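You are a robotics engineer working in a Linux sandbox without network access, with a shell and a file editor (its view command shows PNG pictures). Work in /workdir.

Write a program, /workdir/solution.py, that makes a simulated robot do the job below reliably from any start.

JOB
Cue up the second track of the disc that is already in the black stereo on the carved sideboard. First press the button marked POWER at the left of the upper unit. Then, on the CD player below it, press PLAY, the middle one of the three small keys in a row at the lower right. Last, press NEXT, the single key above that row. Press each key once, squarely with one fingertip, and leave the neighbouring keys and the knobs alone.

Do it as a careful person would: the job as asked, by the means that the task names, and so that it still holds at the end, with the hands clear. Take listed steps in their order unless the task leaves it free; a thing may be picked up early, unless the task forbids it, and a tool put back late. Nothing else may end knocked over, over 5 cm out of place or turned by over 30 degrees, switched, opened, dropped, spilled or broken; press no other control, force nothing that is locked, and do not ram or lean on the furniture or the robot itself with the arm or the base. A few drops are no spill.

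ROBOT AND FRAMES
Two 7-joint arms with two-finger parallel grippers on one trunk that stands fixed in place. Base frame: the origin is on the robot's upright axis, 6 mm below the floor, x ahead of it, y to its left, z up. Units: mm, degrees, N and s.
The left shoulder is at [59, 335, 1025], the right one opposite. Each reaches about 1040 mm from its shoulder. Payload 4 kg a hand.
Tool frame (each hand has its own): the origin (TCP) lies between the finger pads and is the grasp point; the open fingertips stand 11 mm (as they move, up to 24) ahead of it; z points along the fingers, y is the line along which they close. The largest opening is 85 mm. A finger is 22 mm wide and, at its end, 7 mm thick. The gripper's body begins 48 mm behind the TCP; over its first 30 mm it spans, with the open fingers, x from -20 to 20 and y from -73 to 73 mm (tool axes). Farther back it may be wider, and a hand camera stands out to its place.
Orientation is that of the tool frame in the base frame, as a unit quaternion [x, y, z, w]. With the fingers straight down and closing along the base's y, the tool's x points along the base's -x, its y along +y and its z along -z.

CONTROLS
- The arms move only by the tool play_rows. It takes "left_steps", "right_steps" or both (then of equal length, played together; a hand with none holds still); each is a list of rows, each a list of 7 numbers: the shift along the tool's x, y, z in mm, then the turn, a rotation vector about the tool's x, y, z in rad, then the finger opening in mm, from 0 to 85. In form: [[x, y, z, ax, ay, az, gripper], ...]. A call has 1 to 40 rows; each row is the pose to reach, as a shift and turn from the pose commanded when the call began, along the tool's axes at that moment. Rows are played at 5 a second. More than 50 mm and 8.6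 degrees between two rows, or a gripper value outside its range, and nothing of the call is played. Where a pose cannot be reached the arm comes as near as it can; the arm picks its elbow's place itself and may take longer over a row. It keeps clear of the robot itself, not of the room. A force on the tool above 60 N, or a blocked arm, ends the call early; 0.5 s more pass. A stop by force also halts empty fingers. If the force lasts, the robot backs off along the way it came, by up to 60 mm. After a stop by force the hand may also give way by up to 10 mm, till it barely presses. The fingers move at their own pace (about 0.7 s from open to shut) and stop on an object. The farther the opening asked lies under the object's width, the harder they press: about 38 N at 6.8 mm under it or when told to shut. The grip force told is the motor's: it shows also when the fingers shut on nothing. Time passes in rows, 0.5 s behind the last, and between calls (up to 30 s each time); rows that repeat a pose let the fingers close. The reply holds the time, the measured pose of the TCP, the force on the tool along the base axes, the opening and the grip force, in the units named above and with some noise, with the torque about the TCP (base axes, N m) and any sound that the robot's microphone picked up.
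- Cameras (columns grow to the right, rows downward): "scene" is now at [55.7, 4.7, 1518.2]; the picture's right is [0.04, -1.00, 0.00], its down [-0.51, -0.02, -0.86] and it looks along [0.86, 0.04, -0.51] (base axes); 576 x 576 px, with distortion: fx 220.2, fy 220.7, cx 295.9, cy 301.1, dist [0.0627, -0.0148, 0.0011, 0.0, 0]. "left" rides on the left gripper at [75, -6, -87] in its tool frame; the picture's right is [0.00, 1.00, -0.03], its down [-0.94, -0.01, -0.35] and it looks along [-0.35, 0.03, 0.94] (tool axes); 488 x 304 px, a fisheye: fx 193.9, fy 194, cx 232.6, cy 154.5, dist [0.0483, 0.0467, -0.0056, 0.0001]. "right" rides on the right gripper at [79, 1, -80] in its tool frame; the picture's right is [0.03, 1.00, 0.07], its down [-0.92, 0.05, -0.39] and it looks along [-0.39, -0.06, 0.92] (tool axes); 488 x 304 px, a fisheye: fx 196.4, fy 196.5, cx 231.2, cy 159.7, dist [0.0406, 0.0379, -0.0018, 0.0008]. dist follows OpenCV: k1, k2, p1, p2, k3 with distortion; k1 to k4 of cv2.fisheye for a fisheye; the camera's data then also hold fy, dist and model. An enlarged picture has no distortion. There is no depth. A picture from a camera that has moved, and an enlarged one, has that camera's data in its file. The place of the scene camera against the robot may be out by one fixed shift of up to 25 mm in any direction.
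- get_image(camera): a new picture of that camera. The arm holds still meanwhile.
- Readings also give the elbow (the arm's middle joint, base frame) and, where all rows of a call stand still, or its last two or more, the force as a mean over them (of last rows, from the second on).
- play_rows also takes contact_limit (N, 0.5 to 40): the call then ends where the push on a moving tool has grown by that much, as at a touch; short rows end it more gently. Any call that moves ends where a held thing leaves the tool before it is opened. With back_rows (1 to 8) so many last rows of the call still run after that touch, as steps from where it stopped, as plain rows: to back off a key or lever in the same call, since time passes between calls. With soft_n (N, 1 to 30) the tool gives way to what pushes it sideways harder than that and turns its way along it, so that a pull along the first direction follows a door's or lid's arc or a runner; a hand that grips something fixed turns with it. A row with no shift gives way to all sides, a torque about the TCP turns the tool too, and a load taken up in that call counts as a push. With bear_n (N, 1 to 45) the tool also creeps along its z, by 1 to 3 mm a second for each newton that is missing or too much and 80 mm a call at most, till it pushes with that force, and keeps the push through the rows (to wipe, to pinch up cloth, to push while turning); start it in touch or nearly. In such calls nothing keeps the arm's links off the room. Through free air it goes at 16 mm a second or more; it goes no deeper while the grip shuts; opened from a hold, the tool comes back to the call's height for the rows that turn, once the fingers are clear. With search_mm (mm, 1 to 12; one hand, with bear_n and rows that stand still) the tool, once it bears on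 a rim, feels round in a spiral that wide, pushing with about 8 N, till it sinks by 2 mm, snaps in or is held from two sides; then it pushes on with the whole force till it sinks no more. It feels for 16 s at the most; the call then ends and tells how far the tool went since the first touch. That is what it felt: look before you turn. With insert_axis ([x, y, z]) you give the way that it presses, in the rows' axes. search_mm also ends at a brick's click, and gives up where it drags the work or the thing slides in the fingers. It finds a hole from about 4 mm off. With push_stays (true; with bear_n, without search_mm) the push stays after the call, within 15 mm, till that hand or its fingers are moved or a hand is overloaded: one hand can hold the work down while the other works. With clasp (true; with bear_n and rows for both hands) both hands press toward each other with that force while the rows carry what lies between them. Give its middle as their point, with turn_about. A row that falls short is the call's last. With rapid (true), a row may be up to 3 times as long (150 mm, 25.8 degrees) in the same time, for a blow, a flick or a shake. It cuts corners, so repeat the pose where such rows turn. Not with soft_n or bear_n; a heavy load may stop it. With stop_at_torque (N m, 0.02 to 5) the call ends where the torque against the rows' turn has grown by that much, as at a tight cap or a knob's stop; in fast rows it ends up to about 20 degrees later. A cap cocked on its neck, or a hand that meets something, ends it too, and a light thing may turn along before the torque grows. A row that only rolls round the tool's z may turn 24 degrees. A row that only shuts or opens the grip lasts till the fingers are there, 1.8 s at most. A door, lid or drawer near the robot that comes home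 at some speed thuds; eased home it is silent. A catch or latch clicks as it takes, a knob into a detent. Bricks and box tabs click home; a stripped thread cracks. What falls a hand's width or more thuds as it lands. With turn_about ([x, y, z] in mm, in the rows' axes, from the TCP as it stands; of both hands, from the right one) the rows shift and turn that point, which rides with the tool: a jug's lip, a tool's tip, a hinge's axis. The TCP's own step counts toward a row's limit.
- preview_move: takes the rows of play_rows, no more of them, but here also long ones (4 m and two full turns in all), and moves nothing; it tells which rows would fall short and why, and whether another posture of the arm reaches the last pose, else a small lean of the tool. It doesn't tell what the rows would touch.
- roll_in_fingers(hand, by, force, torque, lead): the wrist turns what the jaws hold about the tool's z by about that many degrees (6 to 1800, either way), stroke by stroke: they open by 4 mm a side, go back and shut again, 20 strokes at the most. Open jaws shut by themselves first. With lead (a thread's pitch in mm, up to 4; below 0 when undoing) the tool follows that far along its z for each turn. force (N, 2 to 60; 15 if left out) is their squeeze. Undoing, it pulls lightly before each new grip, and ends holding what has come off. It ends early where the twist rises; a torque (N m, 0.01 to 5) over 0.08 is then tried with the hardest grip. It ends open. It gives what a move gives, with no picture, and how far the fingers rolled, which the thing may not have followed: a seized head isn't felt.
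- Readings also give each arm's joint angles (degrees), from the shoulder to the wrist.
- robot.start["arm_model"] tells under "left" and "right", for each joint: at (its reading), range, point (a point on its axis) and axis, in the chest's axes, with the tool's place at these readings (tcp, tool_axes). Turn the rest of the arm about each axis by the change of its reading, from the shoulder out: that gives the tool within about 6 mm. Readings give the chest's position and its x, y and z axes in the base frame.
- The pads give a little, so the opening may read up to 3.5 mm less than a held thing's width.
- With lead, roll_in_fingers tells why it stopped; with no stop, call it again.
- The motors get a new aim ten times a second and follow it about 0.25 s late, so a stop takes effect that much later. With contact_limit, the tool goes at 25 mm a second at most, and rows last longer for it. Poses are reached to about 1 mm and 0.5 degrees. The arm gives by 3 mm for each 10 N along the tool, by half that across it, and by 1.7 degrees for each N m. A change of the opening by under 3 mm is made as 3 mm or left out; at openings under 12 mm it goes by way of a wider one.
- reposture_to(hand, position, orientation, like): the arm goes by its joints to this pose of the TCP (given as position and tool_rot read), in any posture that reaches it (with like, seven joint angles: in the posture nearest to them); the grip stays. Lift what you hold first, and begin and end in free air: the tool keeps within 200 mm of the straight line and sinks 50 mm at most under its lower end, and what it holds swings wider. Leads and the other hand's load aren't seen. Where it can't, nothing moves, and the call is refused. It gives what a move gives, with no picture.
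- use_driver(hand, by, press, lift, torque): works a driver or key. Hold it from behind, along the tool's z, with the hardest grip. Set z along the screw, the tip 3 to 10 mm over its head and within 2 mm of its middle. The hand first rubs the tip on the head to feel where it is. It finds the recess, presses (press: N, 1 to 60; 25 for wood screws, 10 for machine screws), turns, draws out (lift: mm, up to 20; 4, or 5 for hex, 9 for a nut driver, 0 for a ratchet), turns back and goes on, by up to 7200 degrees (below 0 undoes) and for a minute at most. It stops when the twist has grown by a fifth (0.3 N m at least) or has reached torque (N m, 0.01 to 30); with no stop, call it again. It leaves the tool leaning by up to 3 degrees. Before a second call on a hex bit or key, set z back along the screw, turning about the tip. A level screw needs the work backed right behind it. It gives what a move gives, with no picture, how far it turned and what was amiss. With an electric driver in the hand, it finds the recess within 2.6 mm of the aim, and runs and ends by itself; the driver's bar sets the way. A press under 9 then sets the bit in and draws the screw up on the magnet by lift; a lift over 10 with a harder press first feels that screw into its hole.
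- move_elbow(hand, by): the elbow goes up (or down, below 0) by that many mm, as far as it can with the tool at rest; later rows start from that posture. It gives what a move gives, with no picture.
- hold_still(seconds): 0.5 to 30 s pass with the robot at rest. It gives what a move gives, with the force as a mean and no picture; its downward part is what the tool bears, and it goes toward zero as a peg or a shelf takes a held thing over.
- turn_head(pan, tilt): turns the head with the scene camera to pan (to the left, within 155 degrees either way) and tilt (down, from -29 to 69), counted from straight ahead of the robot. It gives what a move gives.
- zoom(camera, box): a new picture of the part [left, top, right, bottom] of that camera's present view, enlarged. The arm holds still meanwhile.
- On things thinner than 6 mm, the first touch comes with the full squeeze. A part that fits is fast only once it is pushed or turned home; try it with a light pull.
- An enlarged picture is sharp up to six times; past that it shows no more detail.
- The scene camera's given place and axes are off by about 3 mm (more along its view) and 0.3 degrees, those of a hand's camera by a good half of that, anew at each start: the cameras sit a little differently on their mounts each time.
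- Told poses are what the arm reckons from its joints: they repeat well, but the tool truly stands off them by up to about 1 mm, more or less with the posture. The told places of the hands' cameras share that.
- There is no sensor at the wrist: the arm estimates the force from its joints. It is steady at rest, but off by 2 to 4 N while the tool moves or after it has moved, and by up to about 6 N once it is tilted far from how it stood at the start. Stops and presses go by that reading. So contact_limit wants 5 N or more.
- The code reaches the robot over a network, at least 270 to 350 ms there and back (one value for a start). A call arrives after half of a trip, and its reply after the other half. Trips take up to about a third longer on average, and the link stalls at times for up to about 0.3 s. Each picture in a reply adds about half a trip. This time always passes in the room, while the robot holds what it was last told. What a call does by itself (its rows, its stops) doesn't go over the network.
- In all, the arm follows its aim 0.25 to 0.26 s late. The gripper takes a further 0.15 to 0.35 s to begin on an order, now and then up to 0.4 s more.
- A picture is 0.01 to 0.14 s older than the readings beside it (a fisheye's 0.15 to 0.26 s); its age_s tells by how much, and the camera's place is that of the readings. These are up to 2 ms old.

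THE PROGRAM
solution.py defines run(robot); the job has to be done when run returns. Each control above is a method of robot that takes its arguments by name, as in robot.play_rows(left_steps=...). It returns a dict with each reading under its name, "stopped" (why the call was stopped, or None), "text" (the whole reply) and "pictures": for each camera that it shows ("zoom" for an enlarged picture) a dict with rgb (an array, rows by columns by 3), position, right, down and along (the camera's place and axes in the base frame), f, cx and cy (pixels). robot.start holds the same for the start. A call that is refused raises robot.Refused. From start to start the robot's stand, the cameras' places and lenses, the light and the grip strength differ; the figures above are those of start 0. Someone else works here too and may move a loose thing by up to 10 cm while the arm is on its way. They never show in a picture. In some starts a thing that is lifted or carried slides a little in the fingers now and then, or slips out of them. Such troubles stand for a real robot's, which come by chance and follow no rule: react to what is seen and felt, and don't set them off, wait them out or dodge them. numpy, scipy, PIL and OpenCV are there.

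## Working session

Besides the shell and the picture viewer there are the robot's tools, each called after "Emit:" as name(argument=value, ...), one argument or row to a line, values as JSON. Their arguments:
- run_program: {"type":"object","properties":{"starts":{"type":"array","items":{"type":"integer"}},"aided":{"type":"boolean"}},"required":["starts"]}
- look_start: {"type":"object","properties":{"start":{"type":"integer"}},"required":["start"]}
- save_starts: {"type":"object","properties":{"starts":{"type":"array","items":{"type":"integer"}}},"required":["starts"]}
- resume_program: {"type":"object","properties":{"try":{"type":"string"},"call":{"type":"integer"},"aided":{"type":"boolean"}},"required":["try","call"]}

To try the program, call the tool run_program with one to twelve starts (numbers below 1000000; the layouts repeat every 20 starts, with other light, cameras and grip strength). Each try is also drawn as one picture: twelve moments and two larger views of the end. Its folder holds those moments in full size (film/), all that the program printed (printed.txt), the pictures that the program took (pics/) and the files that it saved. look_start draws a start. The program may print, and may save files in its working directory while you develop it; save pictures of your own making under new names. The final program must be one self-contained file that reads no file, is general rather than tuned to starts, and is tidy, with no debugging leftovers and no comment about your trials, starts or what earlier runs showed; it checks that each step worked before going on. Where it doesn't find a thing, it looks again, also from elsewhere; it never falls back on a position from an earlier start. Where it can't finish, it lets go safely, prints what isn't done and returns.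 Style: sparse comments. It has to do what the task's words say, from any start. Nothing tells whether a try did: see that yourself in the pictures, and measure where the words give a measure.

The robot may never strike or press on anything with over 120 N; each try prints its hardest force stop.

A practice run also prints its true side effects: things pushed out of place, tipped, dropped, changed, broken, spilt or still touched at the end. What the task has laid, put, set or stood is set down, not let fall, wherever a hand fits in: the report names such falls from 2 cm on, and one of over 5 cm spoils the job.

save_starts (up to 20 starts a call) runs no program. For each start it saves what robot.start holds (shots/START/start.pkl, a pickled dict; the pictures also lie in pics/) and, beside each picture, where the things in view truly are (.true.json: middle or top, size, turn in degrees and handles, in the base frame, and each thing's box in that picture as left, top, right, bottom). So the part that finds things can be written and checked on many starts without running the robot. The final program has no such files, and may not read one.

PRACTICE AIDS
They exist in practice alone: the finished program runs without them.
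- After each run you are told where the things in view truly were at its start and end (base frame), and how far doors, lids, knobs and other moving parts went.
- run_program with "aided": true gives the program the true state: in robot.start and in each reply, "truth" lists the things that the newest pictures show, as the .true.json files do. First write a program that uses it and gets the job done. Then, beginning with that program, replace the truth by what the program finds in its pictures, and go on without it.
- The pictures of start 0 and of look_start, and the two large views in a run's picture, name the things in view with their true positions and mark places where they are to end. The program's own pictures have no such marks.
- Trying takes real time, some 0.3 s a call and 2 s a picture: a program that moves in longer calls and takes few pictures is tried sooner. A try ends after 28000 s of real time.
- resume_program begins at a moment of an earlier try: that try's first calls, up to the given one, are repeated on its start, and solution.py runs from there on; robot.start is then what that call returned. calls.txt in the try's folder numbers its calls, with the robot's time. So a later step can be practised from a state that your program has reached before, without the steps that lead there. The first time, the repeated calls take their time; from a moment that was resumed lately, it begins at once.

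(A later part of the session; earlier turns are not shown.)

View /workdir/pics/m.png

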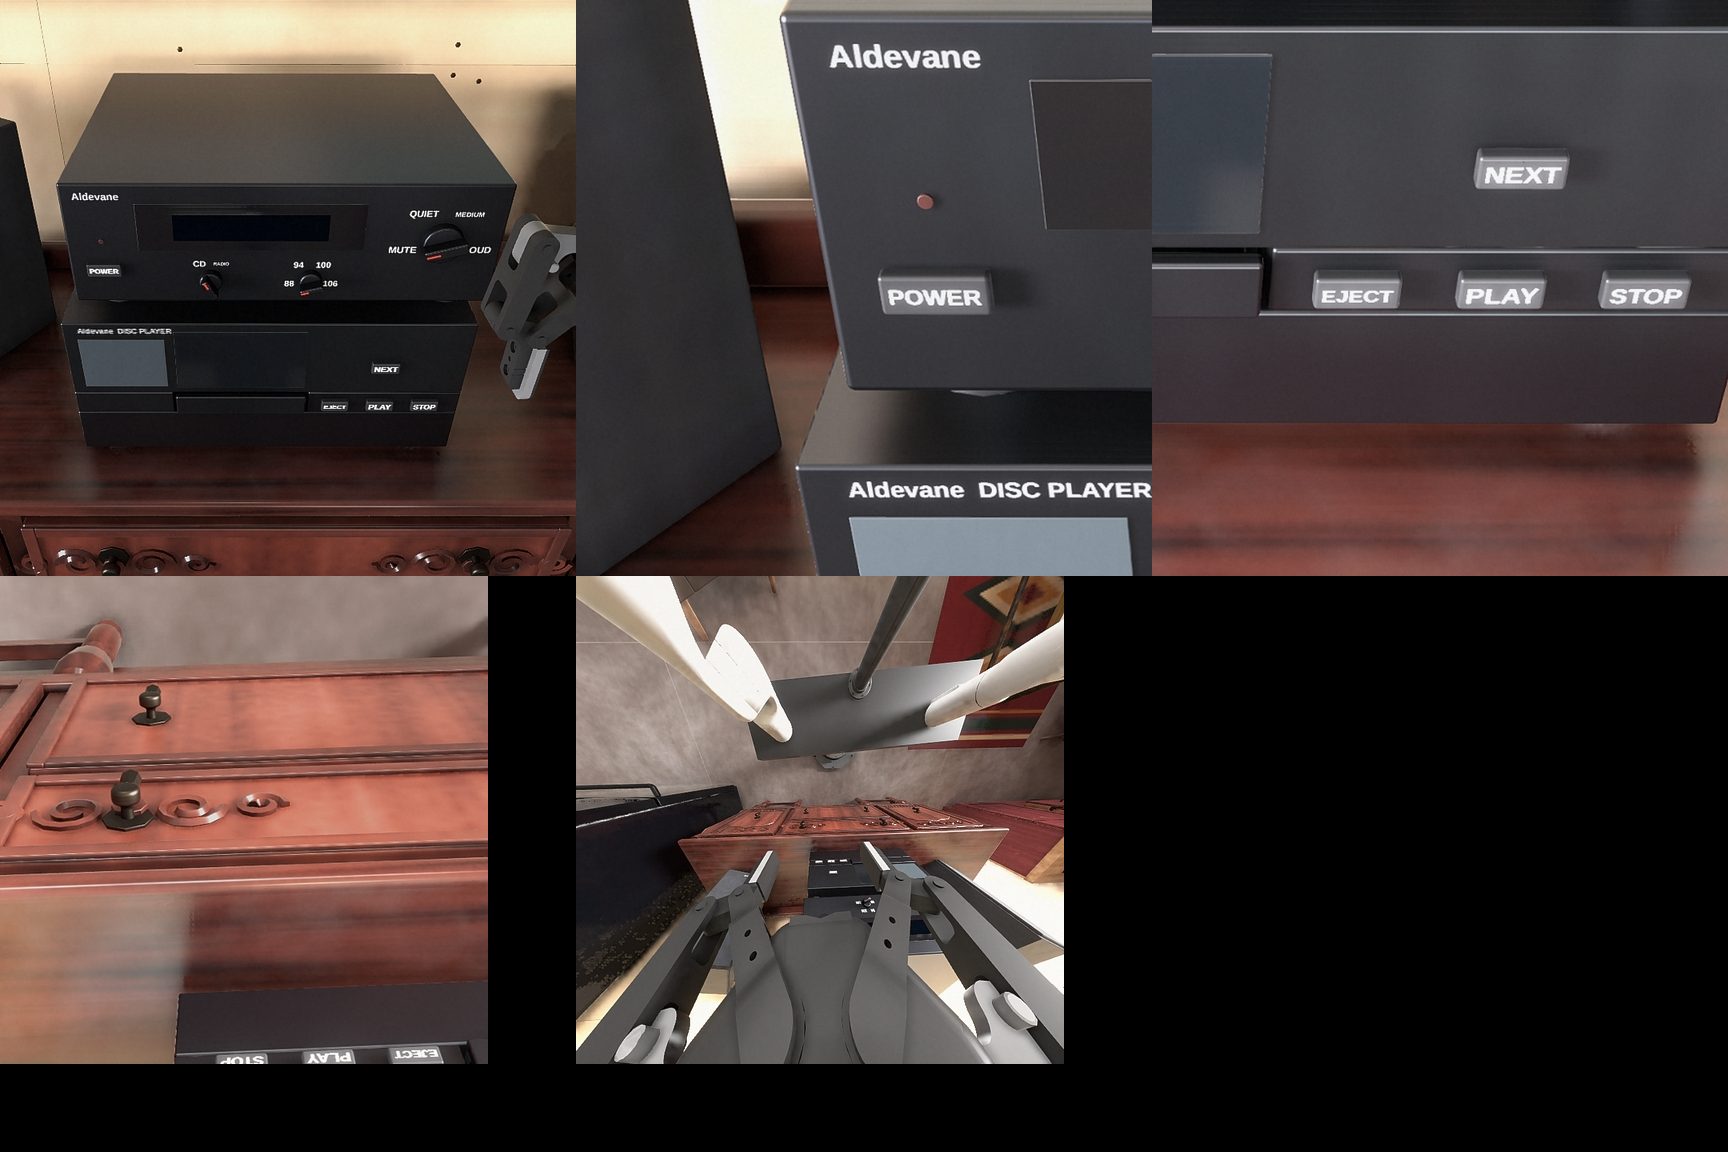

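```bash
cd /workdir; cat > meas.py <<'EOF'
import pickle,numpy as np,cv2
np.set_printoptions(suppress=True,precision=1)
o=pickle.load(open('runs/003_start2/out.pkl','rb'))
a=np.array([1,-0.07,0]);a/=np.linalg.norm(a);R=np.array([a,np.cross([0,0,1],a),[0,0,1]]);P=np.array([576,-174,987.])
def hit(p,u,v,d):
    r=p['along']+(u-p['cx'])/p['f']*p['right']+(v-p['cy'])/p['f']*p['down']
    t=((P-p['position'])@a+d)/(r@a); return R@(p['position']+t*r-P)
p=o[2]['pictures']['zoom']
for n,u,v,d in [('play',349,297,0),('next',371,175,0),('eject',205,297,0),('stop',493,297,0),('play tl',304,282,0),('play br',391,309,0),('bottom',348,422,6),('strip top',348,249,6),('strip bot',348,313,6),('top',348,30,6)]: print(n,hit(p,u,v,d))
p=o[1]['pictures']['zoom']
for n,u,v,d in [('power',358,297,20),('tl',302,281,20),('br',416,314,20),('led',349,201,25),('top',349,20,26)]: print(n,hit(p,u,v,d))
for s in (4,6,13):
    d=pickle.load(open(f'shots/{s}/start.pkl','rb'));print(d['text'])
EOF
python3 meas.py
cat > solution.py <<'EOF'
import numpy as np, pickle
from scipy.spatial.transform import Rotation as Rot
np.set_printoptions(suppress=True,precision=1,linewidth=200)
UP=np.array([0,0,1.])
class Arm:
    def __init__(s,robot,hand):
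        s.r,s.h=robot,hand; s.p=np.array(robot.start[hand+'_position']); s.R=Rot.from_quat(robot.start[hand+'_tool_rot']); s.gap=85
    def row(s,p,R): return [*s.R.inv().apply(p-s.p),*(s.R.inv()*R).as_rotvec(),s.gap]
    def go(s,p,R=None,step=35,hold=0,**kw):
        R=s.R if R is None else R
        rv=(s.R.inv()*R).as_rotvec()
        n=int(max(1,np.ceil(np.linalg.norm(p-s.p)/step),np.ceil(np.degrees(np.linalg.norm(rv))/6)))
        rows=[s.row(s.p+(p-s.p)*k/n,s.R*Rot.from_rotvec(rv*k/n)) for k in range(1,n+1)]
        rows+=[rows[-1]]*hold
        rows=[[float(x) for x in r] for r in rows]
        if n>3: print('preview',s.r.preview_move(**{s.h+'_steps':rows})['text'])
        o=s.r.play_rows(**{s.h+'_steps':rows},**kw)
        s.p,s.R=np.array(p,float),R
        if n>3: print(p,o['text'],o['pictures'].keys())
        return o
def run(robot):
    T={t['name']:t for t in robot.start['truth']}
    L,Rr=Arm(robot,'left'),Arm(robot,'right')
    Rr.go(np.array([300,-420,Rr.p[2]]))
    robot.turn_head(pan=0,tilt=36)
    n=np.array(T['play button']['axis']);n/=np.linalg.norm(n)
    side=np.cross(UP,n)
    R=Rot.from_matrix(np.array([side,UP,n]).T)*Rot.from_euler('x',-4,degrees=True)
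    for name,gap,tip in [('receiver power button',85,11),('play button',24,23),('next track button',24,23)]:
        K=np.array(T[name]['handles'][0]); L.gap=gap
        off=R.apply([0,-gap/2-3.5,tip])
        L.go(K-off-80*n,R)
        robot.get_image(camera='left'); robot.zoom(camera='left',box=[130,50,340,260])
        L.go(K-off-10*n,R)
        for d in [-4,-2,-1,0,1,2,3,4,5,6,7,8,9,10]:
            o=L.go(K-off+d*n,R,hold=2)
            f=np.array(o['left_ft_force'])
            print(name,d,'meas',np.array([n,side,UP])@(np.array(o['left_position'])+off-K),f,o['left_torque'],o['left_finger_gap'],[t['now'] for t in o['truth'] if t['name']==name],[ (k,o[k]) for k in o if k not in robot.start])
            if -f@n>16: break
        robot.zoom(camera='left',box=[130,50,340,260]); robot.zoom(camera='scene',box=[160,160,420,420])
        o=L.go(K-off-80*n,R); print(o['text'])
        robot.zoom(camera='left',box=[130,50,340,260]); robot.zoom(camera='scene',box=[160,160,420,420])
    L.go(np.array(robot.start['left_position']),Rot.from_quat(robot.start['left_tool_rot']))
    robot.zoom(camera='scene',box=[160,160,420,420])
EOF
```

```text
play [  0.  -19.8  -3. ]
next [  0.  -20.2  52.6]
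eject [ 0.  29.9 -3. ]
stop [  0.  -69.5  -3.1]
play tl [ 0.  -3.5  4.1]
play br [  0.  -35.1  -8.8]
bottom [  6.  -28.9 -72.3]
strip top [  6.  -18.3  13.9]
strip bot [  6.  -22.1 -16.6]
top [  6.   -6.8 107.8]
power [ 20.  268.3 163. ]
tl [ 20.  284.5 168.7]
br [ 20.  251.4 156.8]
led [ 25.  267.8 193.5]
top [ 26.  260.3 251.2]
time_s: 0.0
left_position: [374.0, 335.7, 1130.0]
left_tool_rot: [-0.002, 1.0, -0.001, 0.001]
left_ft_force: [0.0, 0.0, 0.0]
left_torque: [0.0, 0.0, 0.0]
left_finger_gap: 85.3
left_gripper_force: 0.1
left_joint angles: [-107.9, -18.2, -79.7, 89.7, -18.0, 93.3, -152.6]
left_elbow: [92.0, 195.9, 1423.0]
right_position: [290.5, -239.4, 1268.7]
right_tool_rot: [0.0, 1.0, 0.0, 0.0]
right_ft_force: [0.0, 0.0, 0.0]
right_torque: [0.0, 0.0, 0.0]
right_finger_gap: 85.3
right_gripper_force: 0.1
right_joint angles: [87.2, -11.1, 48.6, 70.9, 9.2, 116.2, 144.9]
right_elbow: [63.8, -407.1, 1439.1]
chest position: [0.0, -0.1, 1024.8]
chest axes: [[1.0, 0.0, 0.0], [0.0, 1.0, 0.0], [0.0, 0.0, 1.0]]
head pan, tilt: [-9.9, 52.0]
time_s: 0.0
left_position: [339.0, 163.1, 1256.7]
left_tool_rot: [0.0, 1.0, 0.0, 0.0]
left_ft_force: [0.0, 0.0, 0.0]
left_torque: [0.0, 0.0, 0.0]
left_finger_gap: 85.1
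left_gripper_force: 0.1
left_joint angles: [23.8, 5.1, -8.0, 62.2, 0.8, 112.8, 148.5]
left_elbow: [95.1, 319.8, 1443.9]
right_position: [351.5, -133.6, 1256.3]
right_tool_rot: [0.0, 1.0, 0.0, 0.0]
right_ft_force: [0.0, 0.0, 0.0]
right_torque: [0.0, 0.0, 0.0]
right_finger_gap: 85.1
right_gripper_force: 0.1
right_joint angles: [29.7, 8.9, -5.4, 57.7, 0.9, 113.5, 145.4]
right_elbow: [118.0, -303.0, 1441.0]
chest position: [0.0, -0.2, 1024.9]
chest axes: [[1.0, -0.0002, 0.0], [0.0002, 1.0, 0.0], [0.0, 0.0, 1.0]]
head pan, tilt: [12.0, 27.7]
time_s: 0.0
left_position: [362.0, 102.4, 1249.9]
left_tool_rot: [0.0, 1.0, 0.0, -0.001]
left_ft_force: [0.0, 0.0, 0.0]
left_torque: [0.0, 0.0, 0.0]
left_finger_gap: 85.3
left_gripper_force: 0.1
left_joint angles: [28.8, 12.8, -11.9, 54.3, 2.8, 113.2, 140.7]
left_elbow: [143.1, 290.1, 1435.0]
right_position: [327.5, -184.6, 1249.6]
right_tool_rot: [0.0, 1.0, 0.0, -0.001]
right_ft_force: [0.0, 0.0, 0.0]
right_torque: [0.0, 0.0, 0.0]
right_finger_gap: 85.3
right_gripper_force: 0.1
right_joint angles: [27.5, 1.7, -0.7, 67.1, 0.0, 111.3, 151.7]
right_elbow: [73.1, -328.9, 1445.3]
chest position: [-0.0, 0.1, 1024.8]
chest axes: [[1.0, 0.0, 0.0], [0.0, 1.0, 0.0], [0.0, 0.0, 1.0]]
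head pan, tilt: [7.3, 32.5]
```

Emit:
run_program(
  starts=[2],
  aided=true,
)

```text
start 2: the program ran to its end; ended at 100 s after 77 calls; force stops 0; side effects: none; picture: runs/004_start2/film.png
truly, at the start (base frame, mm): receiver power button middle [619.0, 114.0, 1152.0], slid to -0.0 (shut 0.0, open 4.0); play button middle [579.0, -174.0, 987.0], slid to -0.0 (shut 0.0, open 4.0); next track button middle [579.0, -174.0, 1042.0], slid to -0.0 (shut 0.0, open 4.0); volume knob middle [591.0, -215.0, 1182.0], turned to 0.0 degrees (shut 0.0, open 210.0); tuning knob middle [599.0, -90.0, 1139.0], turned to 0.0 degrees (shut 0.0, open 210.0); stop button middle [576.0, -224.0, 987.0], slid to -0.0 (shut 0.0, open 4.0); source knob middle [606.0, 10.0, 1139.0], turned to 0.0 degrees (shut 0.0, open 60.0); eject button middle [583.0, -124.0, 987.0], slid to -0.0 (shut 0.0, open 4.0)
truly, at the end (base frame, mm): receiver power button middle [619.0, 114.0, 1152.0], slid to -0.0 (shut 0.0, open 4.0); play button middle [579.0, -174.0, 987.0], slid to -0.0 (shut 0.0, open 4.0); next track button middle [579.0, -174.0, 1042.0], slid to -0.0 (shut 0.0, open 4.0); volume knob middle [591.0, -215.0, 1182.0], turned to 0.0 degrees (shut 0.0, open 210.0); stop button middle [576.0, -224.0, 987.0], slid to -0.0 (shut 0.0, open 4.0)
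truly, parts that move: receiver power button slides from 0 (shut) to 4 (open) mm: -0 at the start, -0 to 0.1 on the way, -0 at the end; play button slides from 0 (shut) to 4 (open) mm: -0 at the start, -0 to 0.2 on the way, -0 at the end; next track button slides from 0 (shut) to 4 (open) mm: -0 at the start, -0 to 0.9 on the way, -0 at the end; volume knob turns from 0 (shut) to 210 (open) degrees: 0 at the start, 0 to 0 on the way, 0 at the end; tuning knob turns from 0 (shut) to 210 (open) degrees: 0 at the start, 0 to 0 on the way, 0 at the end; stop button slides from 0 (shut) to 4 (open) mm: -0 at the start, -0 to -0 on the way, -0 at the end; source knob turns from 0 (shut) to 60 (open) degrees: 0 at the start, 0 to 0 on the way, 0 at the end; eject button slides from 0 (shut) to 4 (open) mm: -0 at the start, -0 to -0 on the way, -0 at the end
16, 0.56, 0.04]), ("left joints allow a turn about the tool's z of", [230.0, -110.0])]
next track button 8 meas [ 6.5 11.1 13.4] [-2.6  1.9  0.3] [-0.3, -0.12, -0.41] 24.0 [0.9] [('left_mean force', [-1.98, 1.52, 0.38]), ('right_mean force', [-0.13, 0.56, 0.05]), ("left joints allow a turn about the tool's z of", [230.0, -110.0])]
next track button 9 meas [ 6.6 11.1 13.5] [-4.5  2.5  0.2] [-0.28, -0.07, -0.4] 24.0 [0.9] [('left_mean force', [-4.72, 2.66, 0.34]), ('right_mean force', [-0.14, 0.55, 0.05]), ("left joints allow a turn about the tool's z of", [230.0, -110.0])]
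next track button 10 meas [ 6.6 11.1 13.4] [-6.6  3.3  0.4] [-0.28, -0.02, -0.41] 24.0 [0.9] [('left_mean force', [-6.39, 3.37, 0.4]), ('right_mean force', [-0.12, 0.56, 0.03]), ("left joints allow a turn about the tool's z of", [230.0, -110.0])]
time_s: 92.1
left_position: [472.7, -159.2, 1074.5]
left_tool_rot: [0.488, 0.502, 0.486, 0.523]
left_ft_force: [1.1, 1.7, 0.3]
left_torque: [-0.08, -0.11, -0.43]
left_finger_gap: 24.0
left_gripper_force: 0.0
left_joint angles: [-90.9, -47.7, -157.5, 96.2, -84.8, -67.3, -58.3]
left_elbow: [46.9, 16.9, 1306.0]
right_position: [300.5, -420.1, 1261.7]
right_tool_rot: [0.001, 1.0, 0.0, 0.0]
right_ft_force: [0.1, 0.4, -0.2]
right_torque: [-0.12, -0.12, 0.02]
right_finger_gap: 85.1
right_gripper_force: 0.0
right_joint angles: [68.5, -17.8, 57.5, 71.8, 16.8, 116.9, 175.5]
right_elbow: [22.2, -448.0, 1426.8]
left joints allow a turn about the tool's z of: [30.0, -110.0]
chest position: [0.1, -0.1, 1024.8]
chest axes: [[1.0, 0.0, 0.0], [0.0, 1.0, 0.0], [0.0, 0.0, 1.0]]
head pan, tilt: [0.1, 36.0]
preview every row is in reach
[ 346.1  531.2 1261.5] time_s: 99.8
left_position: [323.1, 541.0, 1253.4]
left_tool_rot: [-0.022, 0.999, -0.023, -0.026]
left_ft_force: [-0.1, -0.1, 0.0]
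left_torque: [0.07, 0.03, -0.06]
left_finger_gap: 24.0
left_gripper_force: 0.2
left_joint angles: [-70.4, 13.6, -46.5, 56.5, -170.4, -117.5, 26.0]
left_elbow: [84.8, 420.9, 1435.0]
right_position: [300.5, -420.2, 1261.7]
right_tool_rot: [0.001, 1.0, 0.0, 0.0]
right_ft_force: [-0.5, 0.1, -0.9]
right_torque: [0.01, -0.11, -0.13]
right_finger_gap: 85.1
right_gripper_force: 0.0
right_joint angles: [68.4, -17.9, 57.5, 71.8, 16.8, 116.9, 175.5]
right_elbow: [22.2, -448.0, 1426.8]
left joints allow a turn about the tool's z of: [150.0, -200.0]
chest position: [0.1, -0.1, 1024.8]
chest axes: [[1.0, 0.0, 0.0], [0.0, 1.0, -0.0001], [0.0, 0.0001, 1.0]]
head pan, tilt: [0.1, 36.0] dict_keys([])
```

```bash
cd /workdir; grep -E "meas|preview|left_joint|left_pos|left_tool|sound" runs/004_start2/printed.txt | cut -c1-175
```

```text
preview every row is in reach
left_position: [346.0, 531.4, 1261.4]
left_tool_rot: [0.0, 1.0, -0.001, 0.0]
left_joint angles: [-4.3, 9.4, 41.8, 57.9, -6.9, 115.0, -137.2]
preview left hand would fall short: row 21 (row 21: the arm would meet the robot's body; short by 17.0 mm and 5.0 degrees; another posture of the arm reaches the last pose)
left_position: [515.3, 136.3, 1199.5]
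left_tool_rot: [0.489, 0.502, 0.487, 0.522]
left_joint angles: [-65.0, -38.1, -81.5, 134.7, -20.6, -32.6, -113.3]
receiver power button -4 meas [-12.2  18.8  -1. ] [-1.5  2.2 -1. ] [-0.21, -0.21, -0.46] 85.1 [-0.0] [('left_mean force', [-1.39, 2.13, -1.2]), ('right_mean force', [1.23, 0.0
receiver power button -2 meas [-10.3  18.9  -1. ] [-1.4  2.5 -0.9] [-0.31, -0.23, -0.47] 85.1 [-0.0] [('left_mean force', [-1.33, 2.8, -0.85]), ('right_mean force', [1.23, -0.
receiver power button -1 meas [-9.4 19.  -1.1] [-1.6  2.8 -0.8] [-0.19, -0.25, -0.55] 85.1 [-0.0] [('left_mean force', [-1.54, 2.97, -0.87]), ('right_mean force', [1.24, 0.0, 
receiver power button 0 meas [-8.6 19.  -1.2] [-1.1  2.6 -1. ] [-0.23, -0.24, -0.51] 85.1 [-0.0] [('left_mean force', [-1.14, 2.49, -0.93]), ('right_mean force', [1.21, -0.01,
receiver power button 1 meas [-7.4 18.9 -1. ] [-0.8  2.2 -1. ] [-0.11, -0.28, -0.46] 85.1 [-0.0] [('left_mean force', [-0.85, 2.27, -0.84]), ('right_mean force', [1.22, -0.03,
receiver power button 2 meas [-6.7 19.2 -1.3] [-1.1  2.2 -0.8] [-0.13, -0.3, -0.51] 85.1 [-0.0] [('left_mean force', [-0.94, 2.07, -0.86]), ('right_mean force', [1.24, -0.05, 
receiver power button 3 meas [-5.6 19.6 -1.2] [-1.3  1.9 -1. ] [-0.14, -0.22, -0.5] 85.1 [-0.0] [('left_mean force', [-1.17, 2.01, -0.89]), ('right_mean force', [1.23, -0.02, 
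receiver power button 4 meas [-4.1 19.6 -2. ] [0.  1.8 0. ] [-0.19, -0.07, -0.52] 85.1 [-0.0] [('left_mean force', [0.0, 1.85, -0.03]), ('right_mean force', [1.17, -0.02, 0.18
receiver power button 5 meas [-3.  19.6 -1.9] [-0.9  2.  -0.3] [-0.12, -0.18, -0.53] 85.1 [-0.0] [('left_mean force', [-0.83, 2.0, -0.29]), ('right_mean force', [1.17, -0.01, 
receiver power button 6 meas [-1.9 19.7 -1.9] [-1.3  2.1  0. ] [-0.14, -0.03, -0.57] 85.1 [-0.0] [('left_mean force', [-1.26, 2.02, -0.05]), ('right_mean force', [1.16, 0.03, 
receiver power button 7 meas [-0.9 19.7 -1.9] [-1.7  1.8 -0.2] [-0.12, -0.07, -0.54] 85.1 [-0.0] [('left_mean force', [-1.44, 1.62, -0.03]), ('right_mean force', [1.18, 0.05, 
receiver power button 8 meas [ 0.1 20.  -2. ] [-1.5  1.3 -0.1] [-0.2, -0.07, -0.43] 85.1 [-0.0] [('left_mean force', [-1.38, 1.19, -0.04]), ('right_mean force', [1.19, 0.04, 0
receiver power button 9 meas [ 1. 20. -2.] [-1.4  1.1 -0.4] [-0.16, -0.08, -0.42] 85.1 [-0.0] [('left_mean force', [-1.61, 1.01, -0.39]), ('right_mean force', [1.21, 0.03, 0.2
receiver power button 10 meas [ 1.7 19.9 -1.9] [-2.1  0.6 -0.3] [-0.17, -0.06, -0.39] 85.1 [0.1] [('left_mean force', [-2.07, 0.74, -0.35]), ('right_mean force', [1.21, 0.08, 
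left_position: [514.7, 136.8, 1199.2]
left_tool_rot: [0.489, 0.502, 0.486, 0.522]
left_joint angles: [-64.6, -35.6, -83.6, 134.9, -25.2, -34.2, -107.8]
preview every row is in reach
left_position: [469.6, -162.2, 1019.3]
left_tool_rot: [0.486, 0.501, 0.488, 0.524]
left_joint angles: [-90.9, -54.3, -158.2, 96.0, -85.0, -68.6, -64.6]
play button -4 meas [-7.1  7.9 14.7] [-1.4  2.4 -0.5] [-0.15, -0.06, -0.6] 24.0 [-0.0] [('left_mean force', [-1.63, 2.25, -0.59]), ('right_mean force', [0.17, 0.69, 0.33]), ("
play button -2 meas [-5.2  8.4 14.9] [-1.3  1.4 -0.9] [-0.18, -0.21, -0.43] 24.0 [-0.0] [('left_mean force', [-1.57, 1.54, -0.84]), ('right_mean force', [0.2, 0.69, 0.28]), ("
play button -1 meas [-4.2  8.3 15. ] [-2.   1.9 -0.5] [-0.13, -0.15, -0.54] 24.0 [-0.0] [('left_mean force', [-1.88, 1.76, -0.51]), ('right_mean force', [0.21, 0.65, 0.28]), (
play button 0 meas [-3.2  8.6 15. ] [-2.   2.4 -0.8] [-0.23, -0.19, -0.64] 24.0 [-0.0] [('left_mean force', [-1.98, 2.18, -0.83]), ('right_mean force', [0.23, 0.68, 0.27]), ("
play button 1 meas [-2.2  8.7 14.8] [-1.9  2.1 -0.7] [-0.25, -0.12, -0.53] 24.0 [-0.0] [('left_mean force', [-2.03, 2.24, -0.76]), ('right_mean force', [0.2, 0.69, 0.27]), ("l
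play button 2 meas [-1.2  8.7 14.9] [-2.2  2.4 -0.4] [-0.23, -0.09, -0.61] 24.0 [-0.0] [('left_mean force', [-2.15, 2.17, -0.39]), ('right_mean force', [0.24, 0.67, 0.25]), ("
play button 3 meas [-0.2  8.6 14.7] [-2.1  2.2 -0.1] [-0.25, -0.06, -0.55] 24.0 [-0.0] [('left_mean force', [-2.14, 2.27, -0.19]), ('right_mean force', [0.21, 0.66, 0.24]), ("
play button 4 meas [ 0.5  7.6 14.7] [-2.   2.6 -0.4] [-0.15, -0.09, -0.62] 24.0 [-0.0] [('left_mean force', [-1.98, 2.53, -0.3]), ('right_mean force', [0.2, 0.68, 0.2]), ("lef
play button 5 meas [ 1.3  7.5 14. ] [-2.   2.5 -1.2] [-0.13, 0.0, -0.55] 24.0 [-0.0] [('left_mean force', [-2.12, 2.55, -0.94]), ('right_mean force', [0.2, 0.69, 0.21]), ("lef
play button 6 meas [ 2.5  8.1 13.8] [-2.7  2.8 -1.1] [-0.15, -0.03, -0.56] 23.5 [-0.0] [('left_mean force', [-2.53, 2.17, -1.21]), ('right_mean force', [0.23, 0.68, 0.24]), ("
play button 7 meas [ 3.3  8.3 14.4] [-3.2  2.7 -1.4] [-0.17, -0.03, -0.53] 24.0 [-0.0] [('left_mean force', [-2.93, 2.71, -1.34]), ('right_mean force', [0.24, 0.74, 0.23]), ("
play button 8 meas [ 4.6  8.2 13.8] [-3.   2.  -1.5] [-0.17, -0.07, -0.34] 23.5 [-0.0] [('left_mean force', [-2.94, 2.07, -1.58]), ('right_mean force', [0.2, 0.73, 0.23]), ("l
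play button 9 meas [ 5.3  8.3 13.6] [-2.6  1.9 -1.1] [-0.14, -0.08, -0.33] 24.0 [-0.0] [('left_mean force', [-2.7, 2.1, -1.42]), ('right_mean force', [0.22, 0.72, 0.19]), ("le
play button 10 meas [ 5.8  8.3 13.5] [-3.2  2.  -0.7] [-0.11, -0.1, -0.35] 24.0 [0.2] [('left_mean force', [-3.45, 1.99, -0.56]), ('right_mean force', [0.19, 0.74, 0.24]), ("l
left_position: [469.7, -162.0, 1020.0]
left_tool_rot: [0.487, 0.501, 0.487, 0.524]
left_joint angles: [-90.8, -54.2, -158.0, 96.1, -84.9, -68.3, -64.7]
next track button -4 meas [-4.7 10.6 14.6] [ 0.   2.3 -0.2] [-0.16, -0.17, -0.45] 24.0 [-0.0] [('left_mean force', [-0.27, 2.24, 0.0]), ('right_mean force', [-0.13, 0.56, 0.0]
next track button -2 meas [-2.7 10.8 14.7] [ 0.2  2.1 -0.7] [-0.12, -0.2, -0.47] 24.0 [-0.0] [('left_mean force', [0.24, 2.05, -0.66]), ('right_mean force', [-0.15, 0.55, 0.0]
next track button -1 meas [-1.8 10.9 14.8] [ 0.   1.6 -1.2] [-0.17, -0.28, -0.37] 24.0 [-0.0] [('left_mean force', [0.03, 1.58, -1.08]), ('right_mean force', [-0.13, 0.53, 0.0
next track button 0 meas [-0.8 10.8 14.6] [-0.4  1.5 -1.2] [-0.16, -0.28, -0.42] 24.0 [-0.0] [('left_mean force', [-0.39, 1.39, -1.19]), ('right_mean force', [-0.15, 0.52, 0.0
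next track button 1 meas [ 0.4 11.  14.7] [-0.7  1.4 -1.4] [-0.2, -0.33, -0.41] 24.0 [-0.0] [('left_mean force', [-0.59, 1.33, -1.24]), ('right_mean force', [-0.12, 0.51, 0.0]
next track button 2 meas [ 1.3 10.9 14.4] [-0.6  1.5 -0.4] [-0.21, -0.2, -0.44] 24.0 [-0.0] [('left_mean force', [-0.59, 1.54, -0.24]), ('right_mean force', [-0.11, 0.5, -0.01
next track button 3 meas [ 2.3 10.8 14.4] [-0.4  1.6 -0.7] [-0.17, -0.25, -0.45] 24.0 [-0.0] [('left_mean force', [-0.41, 1.74, -0.54]), ('right_mean force', [-0.14, 0.55, 0.0
next track button 4 meas [ 3.  11.1 14.3] [-0.4  1.5 -0.9] [-0.2, -0.28, -0.39] 24.0 [-0.0] [('left_mean force', [-0.43, 1.55, -0.99]), ('right_mean force', [-0.15, 0.55, 0.0]
next track button 5 meas [ 4.2 10.9 14.4] [ 0.   1.6 -0.9] [-0.24, -0.27, -0.41] 24.0 [-0.0] [('left_mean force', [0.02, 1.65, -0.99]), ('right_mean force', [-0.17, 0.52, 0.01
next track button 6 meas [ 5.2 11.2 14.2] [-0.3  1.2 -1.1] [-0.24, -0.24, -0.35] 24.0 [-0.0] [('left_mean force', [-0.08, 1.3, -1.08]), ('right_mean force', [-0.17, 0.53, 0.01
next track button 7 meas [ 5.7 11.  14.3] [-1.2  0.9 -0.5] [-0.29, -0.18, -0.38] 24.0 [0.1] [('left_mean force', [-1.01, 0.93, -0.67]), ('right_mean force', [-0.16, 0.56, 0.04
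next track button 8 meas [ 6.5 11.1 13.4] [-2.6  1.9  0.3] [-0.3, -0.12, -0.41] 24.0 [0.9] [('left_mean force', [-1.98, 1.52, 0.38]), ('right_mean force', [-0.13, 0.56, 0.05])
next track button 9 meas [ 6.6 11.1 13.5] [-4.5  2.5  0.2] [-0.28, -0.07, -0.4] 24.0 [0.9] [('left_mean force', [-4.72, 2.66, 0.34]), ('right_mean force', [-0.14, 0.55, 0.05])
next track button 10 meas [ 6.6 11.1 13.4] [-6.6  3.3  0.4] [-0.28, -0.02, -0.41] 24.0 [0.9] [('left_mean force', [-6.39, 3.37, 0.4]), ('right_mean force', [-0.12, 0.56, 0.03]
left_position: [472.7, -159.2, 1074.5]
left_tool_rot: [0.488, 0.502, 0.486, 0.523]
left_joint angles: [-90.9, -47.7, -157.5, 96.2, -84.8, -67.3, -58.3]
preview every row is in reach
left_position: [323.1, 541.0, 1253.4]
left_tool_rot: [-0.022, 0.999, -0.023, -0.026]
left_joint angles: [-70.4, 13.6, -46.5, 56.5, -170.4, -117.5, 26.0]
```

View /workdir/runs/004_start2/film.png

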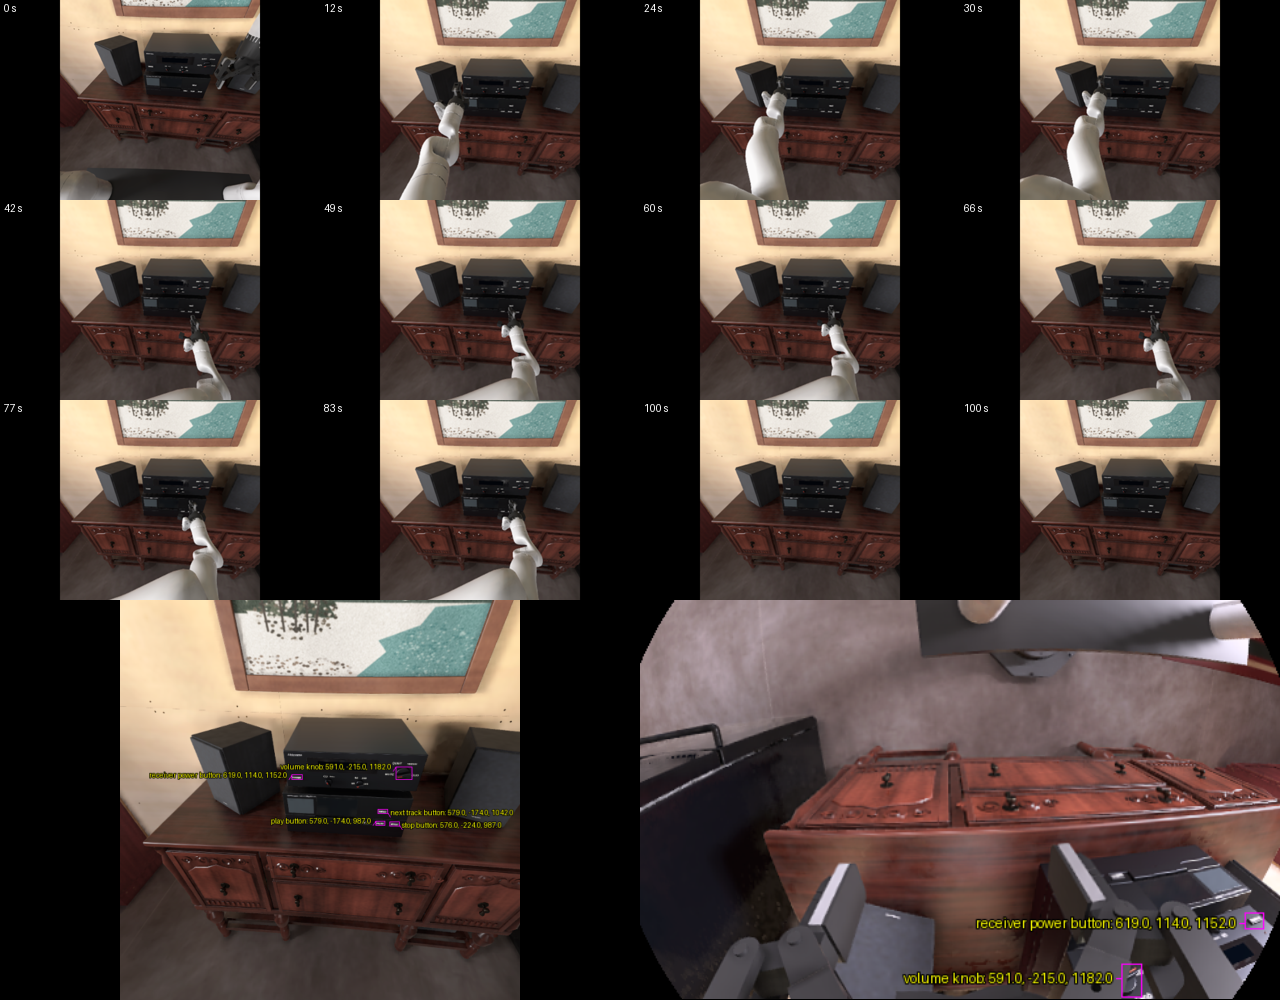

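```bash
cd /workdir; cat > kin.py <<'EOF'
import pickle,numpy as np
from scipy.spatial.transform import Rotation as Rot
from scipy.optimize import least_squares
np.set_printoptions(suppress=True,precision=0,linewidth=200)
M=pickle.load(open('shots/0/start.pkl','rb'))['arm_model']; C=np.array([0,0,1025.])
def fk(h,q):
    m=M[h];R=np.eye(3);t=np.zeros(3);pts=[]
    for a,p,ax,qi in zip(m['at'],m['point'],m['axis'],q):
        p=np.array(p);ax=np.array(ax)/np.linalg.norm(ax);pts.append(R@p+t+C)
        r=Rot.from_rotvec(ax*np.radians(qi-a)).as_matrix(); t=t+R@(p-r@p);R=R@r
    return R@m['tcp']+t+C,R@np.array(m['tool_axes']).T,pts
def ik(h,p,R,q0,w=0.02):
    def f(q):
        a,b,pts=fk(h,q)
        s,e,wr=pts[1],pts[3],pts[5]; n=np.cross(wr-s,[0,0,1]);n/=np.linalg.norm(n)
        return np.r_[a-p,300*Rot.from_matrix(b@R.T).as_rotvec(),w*((e-s)@n),1e-3*(q-q0)]
    return least_squares(f,q0).x
if __name__=='__main__':
  for h,s,tg in (('right',-1,[(480,70,1180),(700,230,1180),(480,230,1180),(710,70,1180)]),('left',1,[(460,-60,1010),(680,-220,1010),(460,-220,1010),(680,-60,1010)])):
    x=np.array([0,s,0.]);z=np.array([0,0,-1.]);R0=np.array([x,np.cross(z,x),z]).T
    p0=np.array([330,330*s,1220.]);q0=ik(h,p0,R0,np.array([0,5,0,70,0,105,-90.*s]));print(h,q0)
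    for t in tg:
        q=q0;print(t)
        for k in np.linspace(0,1,11)[1:]:
            R=Rot.from_euler('y',-90*k,degrees=True).as_matrix()@R0
            q=ik(h,p0+(np.array(t)-p0)*k,R,q)
            if round(k*10)%2==0: print('  ',q,fk(h,q)[2][3],fk(h,q)[2][5])
EOF
python3 kin.py
```

```text
right [  1.  -4.   1.  79.   0. 106. 270.]
(480, 70, 1180)
   [ 23. -12.   1.  89.   7.  86. 249.] [ -18. -369. 1437.] [ 264. -250. 1506.]
   [ 49. -13.   1. 100.  28.  70. 218.] [   1. -405. 1435.] [ 208. -170. 1454.]
   [ 66.  -6.   1. 108.  56.  63. 185.] [  47. -372. 1443.] [ 170.  -90. 1378.]
   [ 74.   8.   1. 112.  82.  67. 154.] [  82. -272. 1441.] [ 156.  -10. 1284.]
   [ 75.  27.   1. 107. 101.  78. 134.] [ 113. -147. 1400.] [ 170.   70. 1180.]
(700, 230, 1180)
   [ 25.  -5.   1.  84.   7.  85. 246.] [  30. -350. 1444.] [ 308. -218. 1506.]
   [ 44.   1.   1.  87.  26.  66. 221.] [  72. -326. 1446.] [ 296. -106. 1454.]
   [ 55.  14.   1.  86.  52.  55. 194.] [ 124. -248. 1433.] [ 302.    6. 1378.]
   [ 59.  32.   1.  76.  80.  55. 170.] [ 179. -139. 1381.] [ 332.  118. 1284.]
   [ 60.  56.   2.  50.  98.  60. 162.] [ 238.  -32. 1263.] [ 390.  230. 1180.]
(480, 230, 1180)
   [ 30. -10.   1.  88.   9.  86. 242.] [  -2. -372. 1439.] [ 264. -218. 1506.]
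   [ 58.  -6.   1.  94.  31.  73. 209.] [  40. -372. 1443.] [ 208. -106. 1454.]
   [ 73.   6.   1.  96.  56.  68. 181.] [  79. -288. 1443.] [ 170.    6. 1378.]
   [ 79.  24.   1.  90.  77.  72. 160.] [  99. -164. 1410.] [ 156.  118. 1284.]
   [ 79.  44.   1.  74.  95.  79. 152.] [ 119.  -43. 1327.] [ 170.  230. 1180.]
(710, 70, 1180)
   [ 19.  -6.   1.  85.   6.  84. 253.] [  19. -350. 1443.] [ 310. -250. 1506.]
   [ 35.  -4.   1.  92.  22.  62. 231.] [  42. -349. 1445.] [ 300. -170. 1454.]
   [ 45.   5.   1.  97.  51.  46. 200.] [  90. -307. 1444.] [ 308.  -90. 1378.]
   [ 50.  20.   1.  96.  89.  45. 161.] [ 156. -225. 1421.] [ 340.  -10. 1284.]
   [ 50.  39.   1.  85. 115.  57. 139.] [ 232. -131. 1353.] [ 400.   70. 1180.]
left [  1.  -4.   1.  79.   0. 106. -90.]
(460, -60, 1010)
   [  23.  -13.    1.   96.    7.   80. -112.] [ -28.  372. 1434.] [ 260.  252. 1472.]
   [  49.  -14.    1.  113.   31.   60. -149.] [  -2.  410. 1433.] [ 200.  174. 1386.]
   [  68.   -2.    1.  124.   66.   54. -197.] [  61.  342. 1446.] [ 158.   96. 1276.]
   [  77.   22.    1.  126.   92.   67. -237.] [ 102.  178. 1415.] [ 140.   18. 1148.]
   [  78.   47.    1.  116.  102.   85. -254.] [ 131.   29. 1311.] [ 150.  -60. 1010.]
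(680, -220, 1010)
   [  25.   -6.    1.   91.    8.   79. -115.] [  21.  354. 1443.] [ 304.  220. 1472.]
   [  44.    1.    1.  100.   30.   55. -146.] [  70.  328. 1446.] [ 288.  110. 1386.]
   [  56.   17.    1.  101.   66.   46. -187.] [ 135.  229. 1426.] [ 290.   -0. 1276.]
   [  60.   40.    1.   90.   94.   55. -217.] [ 197.  100. 1350.] [ 316. -110. 1148.]
   [  61.   65.    1.   62.  108.   66. -222.] [ 250.   -2. 1201.] [ 370. -220. 1010.]
(460, -220, 1010)
   [  30.  -12.    1.   95.    9.   81. -119.] [ -10.  377. 1437.] [ 260.  220. 1472.]
   [  59.   -7.    1.  107.   34.   63. -159.] [  39.  374. 1443.] [ 200.  110. 1387.]
   [  74.   10.    1.  111.   64.   60. -198.] [  85.  259. 1439.] [ 158.   -0. 1276.]
   [  80.   33.    1.  103.   84.   69. -224.] [ 104.  103. 1376.] [ 140. -110. 1148.]
   [  81.   58.    1.   82.   97.   83. -230.] [ 120.  -20. 1251.] [ 150. -220. 1010.]
(680, -60, 1010)
   [  19.   -8.    1.   92.    6.   78. -108.] [   8.  353. 1442.] [ 304.  252. 1472.]
   [  35.   -4.    1.  105.   25.   51. -135.] [  36.  353. 1444.] [ 288.  174. 1386.]
   [  47.    8.    1.  113.   71.   37. -187.] [ 105.  290. 1441.] [ 290.   96. 1276.]
   [  51.   29.    1.  112.  110.   51. -232.] [ 192.  173. 1392.] [ 316.   18. 1148.]
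   [  52.   53.    1.   96.  124.   70. -245.] [ 270.   69. 1279.] [ 370.  -60. 1010.]
```

```bash
cd /workdir; cat > solution.py <<'EOF'
import numpy as np, pickle
from scipy.spatial.transform import Rotation as Rot
np.set_printoptions(suppress=True,precision=1,linewidth=200)
UP=np.array([0,0,1.])
def frame(x,z): return Rot.from_matrix(np.array([x,np.cross(z,x),z]).T)
class Arm:
    def __init__(s,robot,hand):
        s.r,s.h=robot,hand; s.gap=85; s.sg=1 if hand=='left' else -1; s.note(robot.start)
        s.park=np.array([330,330*s.sg,1220.]),frame(np.array([0,-s.sg,0.]),-UP)
    def note(s,o):
        s.p=np.array(o[s.h+'_position']); s.R=Rot.from_quat(o[s.h+'_tool_rot']); s.q=o[s.h+'_joint angles']; return o
    def row(s,p,R): return [*s.R.inv().apply(p-s.p),*(s.R.inv()*R).as_rotvec(),s.gap]
    def go(s,p,R=None,step=35,hold=0,**kw):
        R=s.R if R is None else R
        rv=(s.R.inv()*R).as_rotvec()
        n=int(max(1,np.ceil(np.linalg.norm(p-s.p)/step),np.ceil(np.degrees(np.linalg.norm(rv))/6)))
        rows=[s.row(s.p+(p-s.p)*k/n,s.R*Rot.from_rotvec(rv*k/n)) for k in range(1,n+1)]
        rows+=[rows[-1]]*hold
        rows=[[float(x) for x in r] for r in rows]
        if n>3: print('preview',s.r.preview_move(**{s.h+'_steps':rows}))
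        o=s.note(s.r.play_rows(**{s.h+'_steps':rows},**kw))
        print('go',o['time_s'],p,s.p-p,np.degrees((s.R*R.inv()).as_rotvec()),s.q,o[s.h+'_elbow'],o['stopped'])
        return o
def run(robot):
    T={t['name']:t for t in robot.start['truth']}
    L,Rr=Arm(robot,'left'),Arm(robot,'right')
    for a in (L,Rr):
        o=a.note(robot.reposture_to(hand=a.h,position=a.park[0].tolist(),orientation=a.park[1].as_quat().tolist(),like=[0,-4,0,79,0,106,90]))
        print(o['text'])
    robot.turn_head(pan=0,tilt=36)
    robot.get_image(camera='scene')
    n=np.array(T['play button']['axis']);n/=np.linalg.norm(n)
    side=np.cross(UP,n)
    for A,name,gap,tip in [(Rr,'receiver power button',85,11),(L,'play button',24,23),(L,'next track button',45,21)]:
        R=Rot.from_rotvec(-side*np.radians(4))*frame(-A.sg*side,n)
        K=np.array(T[name]['handles'][0]); A.gap=gap
        loc=[0,A.sg*(gap/2+3.5),tip]
        off=R.apply(loc)
        A.go(K-off-90*n+A.sg*50*side,R)
        robot.get_image(camera=A.h); robot.zoom(camera=A.h,box=[130,50,340,260])
        A.go(K-off-20*n,R)
        A.go(K-off-5*n,R)
        for d in range(-4,16):
            o=A.note(robot.play_rows(**{A.h+'_steps':[[*A.R.inv().apply(n).tolist(),0,0,0,gap]]*3}))
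            f=np.array(o[A.h+'_mean force'])
            print(name[:4],d,'meas',np.array([n,side,UP])@(A.p+A.R.apply(loc)-K),f,o[A.h+'_finger_gap'],[t['now'] for t in o['truth'] if t['name']==name],[ (k,o[k]) for k in o if k not in robot.start and 'mean' not in k and 'allow' not in k])
            if -f@n>16: break
        robot.zoom(camera=A.h,box=[100,30,370,300]); robot.zoom(camera='scene',box=[160,160,420,420])
        o=A.go(K-off-90*n,R); print(o['text'])
        robot.zoom(camera=A.h,box=[130,50,340,260]); robot.zoom(camera='scene',box=[160,160,420,420])
        if name!='play button': A.go(*A.park)
    robot.zoom(camera='scene',box=[160,160,420,420])
EOF
```

```text
(no output)
```

Emit:
run_program(
  starts=[2],
  aided=true,
)

```text
start 2: the program ran to its end; ended at 146 s after 101 calls; force stops 0; side effects: none; picture: runs/005_start2/film.png
truly, at the start (base frame, mm): receiver power button middle [619.0, 114.0, 1152.0], slid to -0.0 (shut 0.0, open 4.0); play button middle [579.0, -174.0, 987.0], slid to -0.0 (shut 0.0, open 4.0); next track button middle [579.0, -174.0, 1042.0], slid to -0.0 (shut 0.0, open 4.0); volume knob middle [591.0, -215.0, 1182.0], turned to 0.0 degrees (shut 0.0, open 210.0); tuning knob middle [599.0, -90.0, 1139.0], turned to 0.0 degrees (shut 0.0, open 210.0); stop button middle [576.0, -224.0, 987.0], slid to -0.0 (shut 0.0, open 4.0); source knob middle [606.0, 10.0, 1139.0], turned to 0.0 degrees (shut 0.0, open 60.0); eject button middle [583.0, -124.0, 987.0], slid to -0.0 (shut 0.0, open 4.0)
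truly, at the end (base frame, mm): receiver power button middle [619.0, 114.0, 1152.0], slid to -0.0 (shut 0.0, open 4.0); play button middle [579.0, -174.0, 987.0], slid to -0.0 (shut 0.0, open 4.0); next track button middle [579.0, -174.0, 1042.0], slid to -0.0 (shut 0.0, open 4.0); volume knob middle [591.0, -215.0, 1182.0], turned to 0.0 degrees (shut 0.0, open 210.0); stop button middle [576.0, -224.0, 987.0], slid to -0.0 (shut 0.0, open 4.0); tuning knob middle [599.0, -90.0, 1139.0], turned to 0.0 degrees (shut 0.0, open 210.0); eject button middle [583.0, -124.0, 987.0], slid to -0.0 (shut 0.0, open 4.0); source knob middle [606.0, 10.0, 1139.0], turned to 0.0 degrees (shut 0.0, open 60.0)
truly, parts that move: receiver power button slides from 0 (shut) to 4 (open) mm: -0 at the start, -0 to 4 on the way, -0 at the end; play button slides from 0 (shut) to 4 (open) mm: -0 at the start, -0 to 4 on the way, -0 at the end; next track button slides from 0 (shut) to 4 (open) mm: -0 at the start, -0 to 4 on the way, -0 at the end; volume knob turns from 0 (shut) to 210 (open) degrees: 0 at the start, 0 to 0 on the way, 0 at the end; tuning knob turns from 0 (shut) to 210 (open) degrees: 0 at the start, 0 to 0 on the way, 0 at the end; stop button slides from 0 (shut) to 4 (open) mm: -0 at the start, -0 to -0 on the way, -0 at the end; source knob turns from 0 (shut) to 60 (open) degrees: 0 at the start, 0 to 0 on the way, 0 at the end; eject button slides from 0 (shut) to 4 (open) mm: -0 at the start, -0 to -0 on the way, -0 at the end
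ilt: [0.0, 36.0]
preview {'stopped': None, 'text': 'every row is in reach', 'every row is in reach': '', 'truth': [{'name': 'receiver power button', 'centre': [619.0, 114.0, 1152.0], 'handles': [[616.0, 114.0, 1152.0]], 'moves': 'slides', 'axis': [1.0, -0.07, 0.0], 'now': -0.0, 'shut_open': [0.0, 4.0]}, {'name': 'play button', 'centre': [579.0, -174.0, 987.0], 'handles': [[576.0, -174.0, 987.0]], 'moves': 'slides', 'axis': [1.0, -0.07, 0.0], 'now': -0.0, 'shut_open': [0.0, 4.0]}, {'name': 'next track button', 'centre': [579.0, -174.0, 1042.0], 'handles': [[576.0, -174.0, 1042.0]], 'moves': 'slides', 'axis': [1.0, -0.07, 0.0], 'now': -0.0, 'shut_open': [0.0, 4.0]}, {'name': 'eject button', 'centre': [583.0, -124.0, 987.0], 'handles': [[580.0, -124.0, 987.0]], 'moves': 'slides', 'axis': [1.0, -0.07, 0.0], 'now': -0.0, 'shut_open': [0.0, 4.0]}, {'name': 'stop button', 'centre': [576.0, -224.0, 987.0], 'handles': [[573.0, -224.0, 987.0]], 'moves': 'slides', 'axis': [1.0, -0.07, 0.0], 'now': -0.0, 'shut_open': [0.0, 4.0]}, {'name': 'tuning knob', 'centre': [599.0, -90.0, 1139.0], 'handles': [[592.0, -90.0, 1139.0]], 'moves': 'turns', 'axis': [1.0, -0.07, 0.0], 'pivot': [609.0, -91.0, 1139.0], 'now': 0.0, 'shut_open': [0.0, 210.0]}, {'name': 'volume knob', 'centre': [591.0, -215.0, 1182.0], 'handles': [[584.0, -214.0, 1182.0]], 'moves': 'turns', 'axis': [1.0, -0.07, 0.0], 'pivot': [601.0, -215.0, 1182.0], 'now': 0.0, 'shut_open': [0.0, 210.0]}, {'name': 'source knob', 'centre': [606.0, 10.0, 1139.0], 'handles': [[599.0, 10.0, 1139.0]], 'moves': 'turns', 'axis': [1.0, -0.07, 0.0], 'pivot': [616.0, 9.0, 1139.0], 'now': 0.0, 'shut_open': [0.0, 60.0]}, {'name': 'disc tray', 'centre': [658.0, -24.0, 980.0], 'handles': [[588.0, -19.0, 987.0]], 'moves': 'slides', 'axis': [-1.0, 0.07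, 0.0], 'now': 0.0, 'shut_open': [0.0, 150.0]}, {'name': 'compact disc', 'centre': [675.0, -25.0, 980.0], 'size': [120.0, 120.0, 2.0], 'yaw': -94.0, 'tilt': 0, 'foot_top_z': [979.0, 980.0]}, {'name': 'compact disc', 'centre': [660.0, -84.0, 739.0], 'size': [120.0, 120.0, 2.0], 'yaw': -109.0, 'tilt': 0, 'foot_top_z': [738.0, 740.0]}, {'name': 'upper sideboard drawer', 'centre': [696.0, -92.0, 758.0], 'handles': [[514.0, 141.0, 795.0], [484.0, -298.0, 795.0]], 'moves': 'slides', 'axis': [-1.0, 0.07, 0.0], 'now': 0.0, 'shut_open': [0.0, 345.0]}], 'pictures': {}}
go 145.5 [ 330.  330. 1220.] [ 0.1 -1.5  0.7] [-0.2 -0.3 -0.3] [65.5, -10.9, 51.0, 80.1, 8.7, 106.3, 77.8] [36.0, 401.1, 1439.1] None
```

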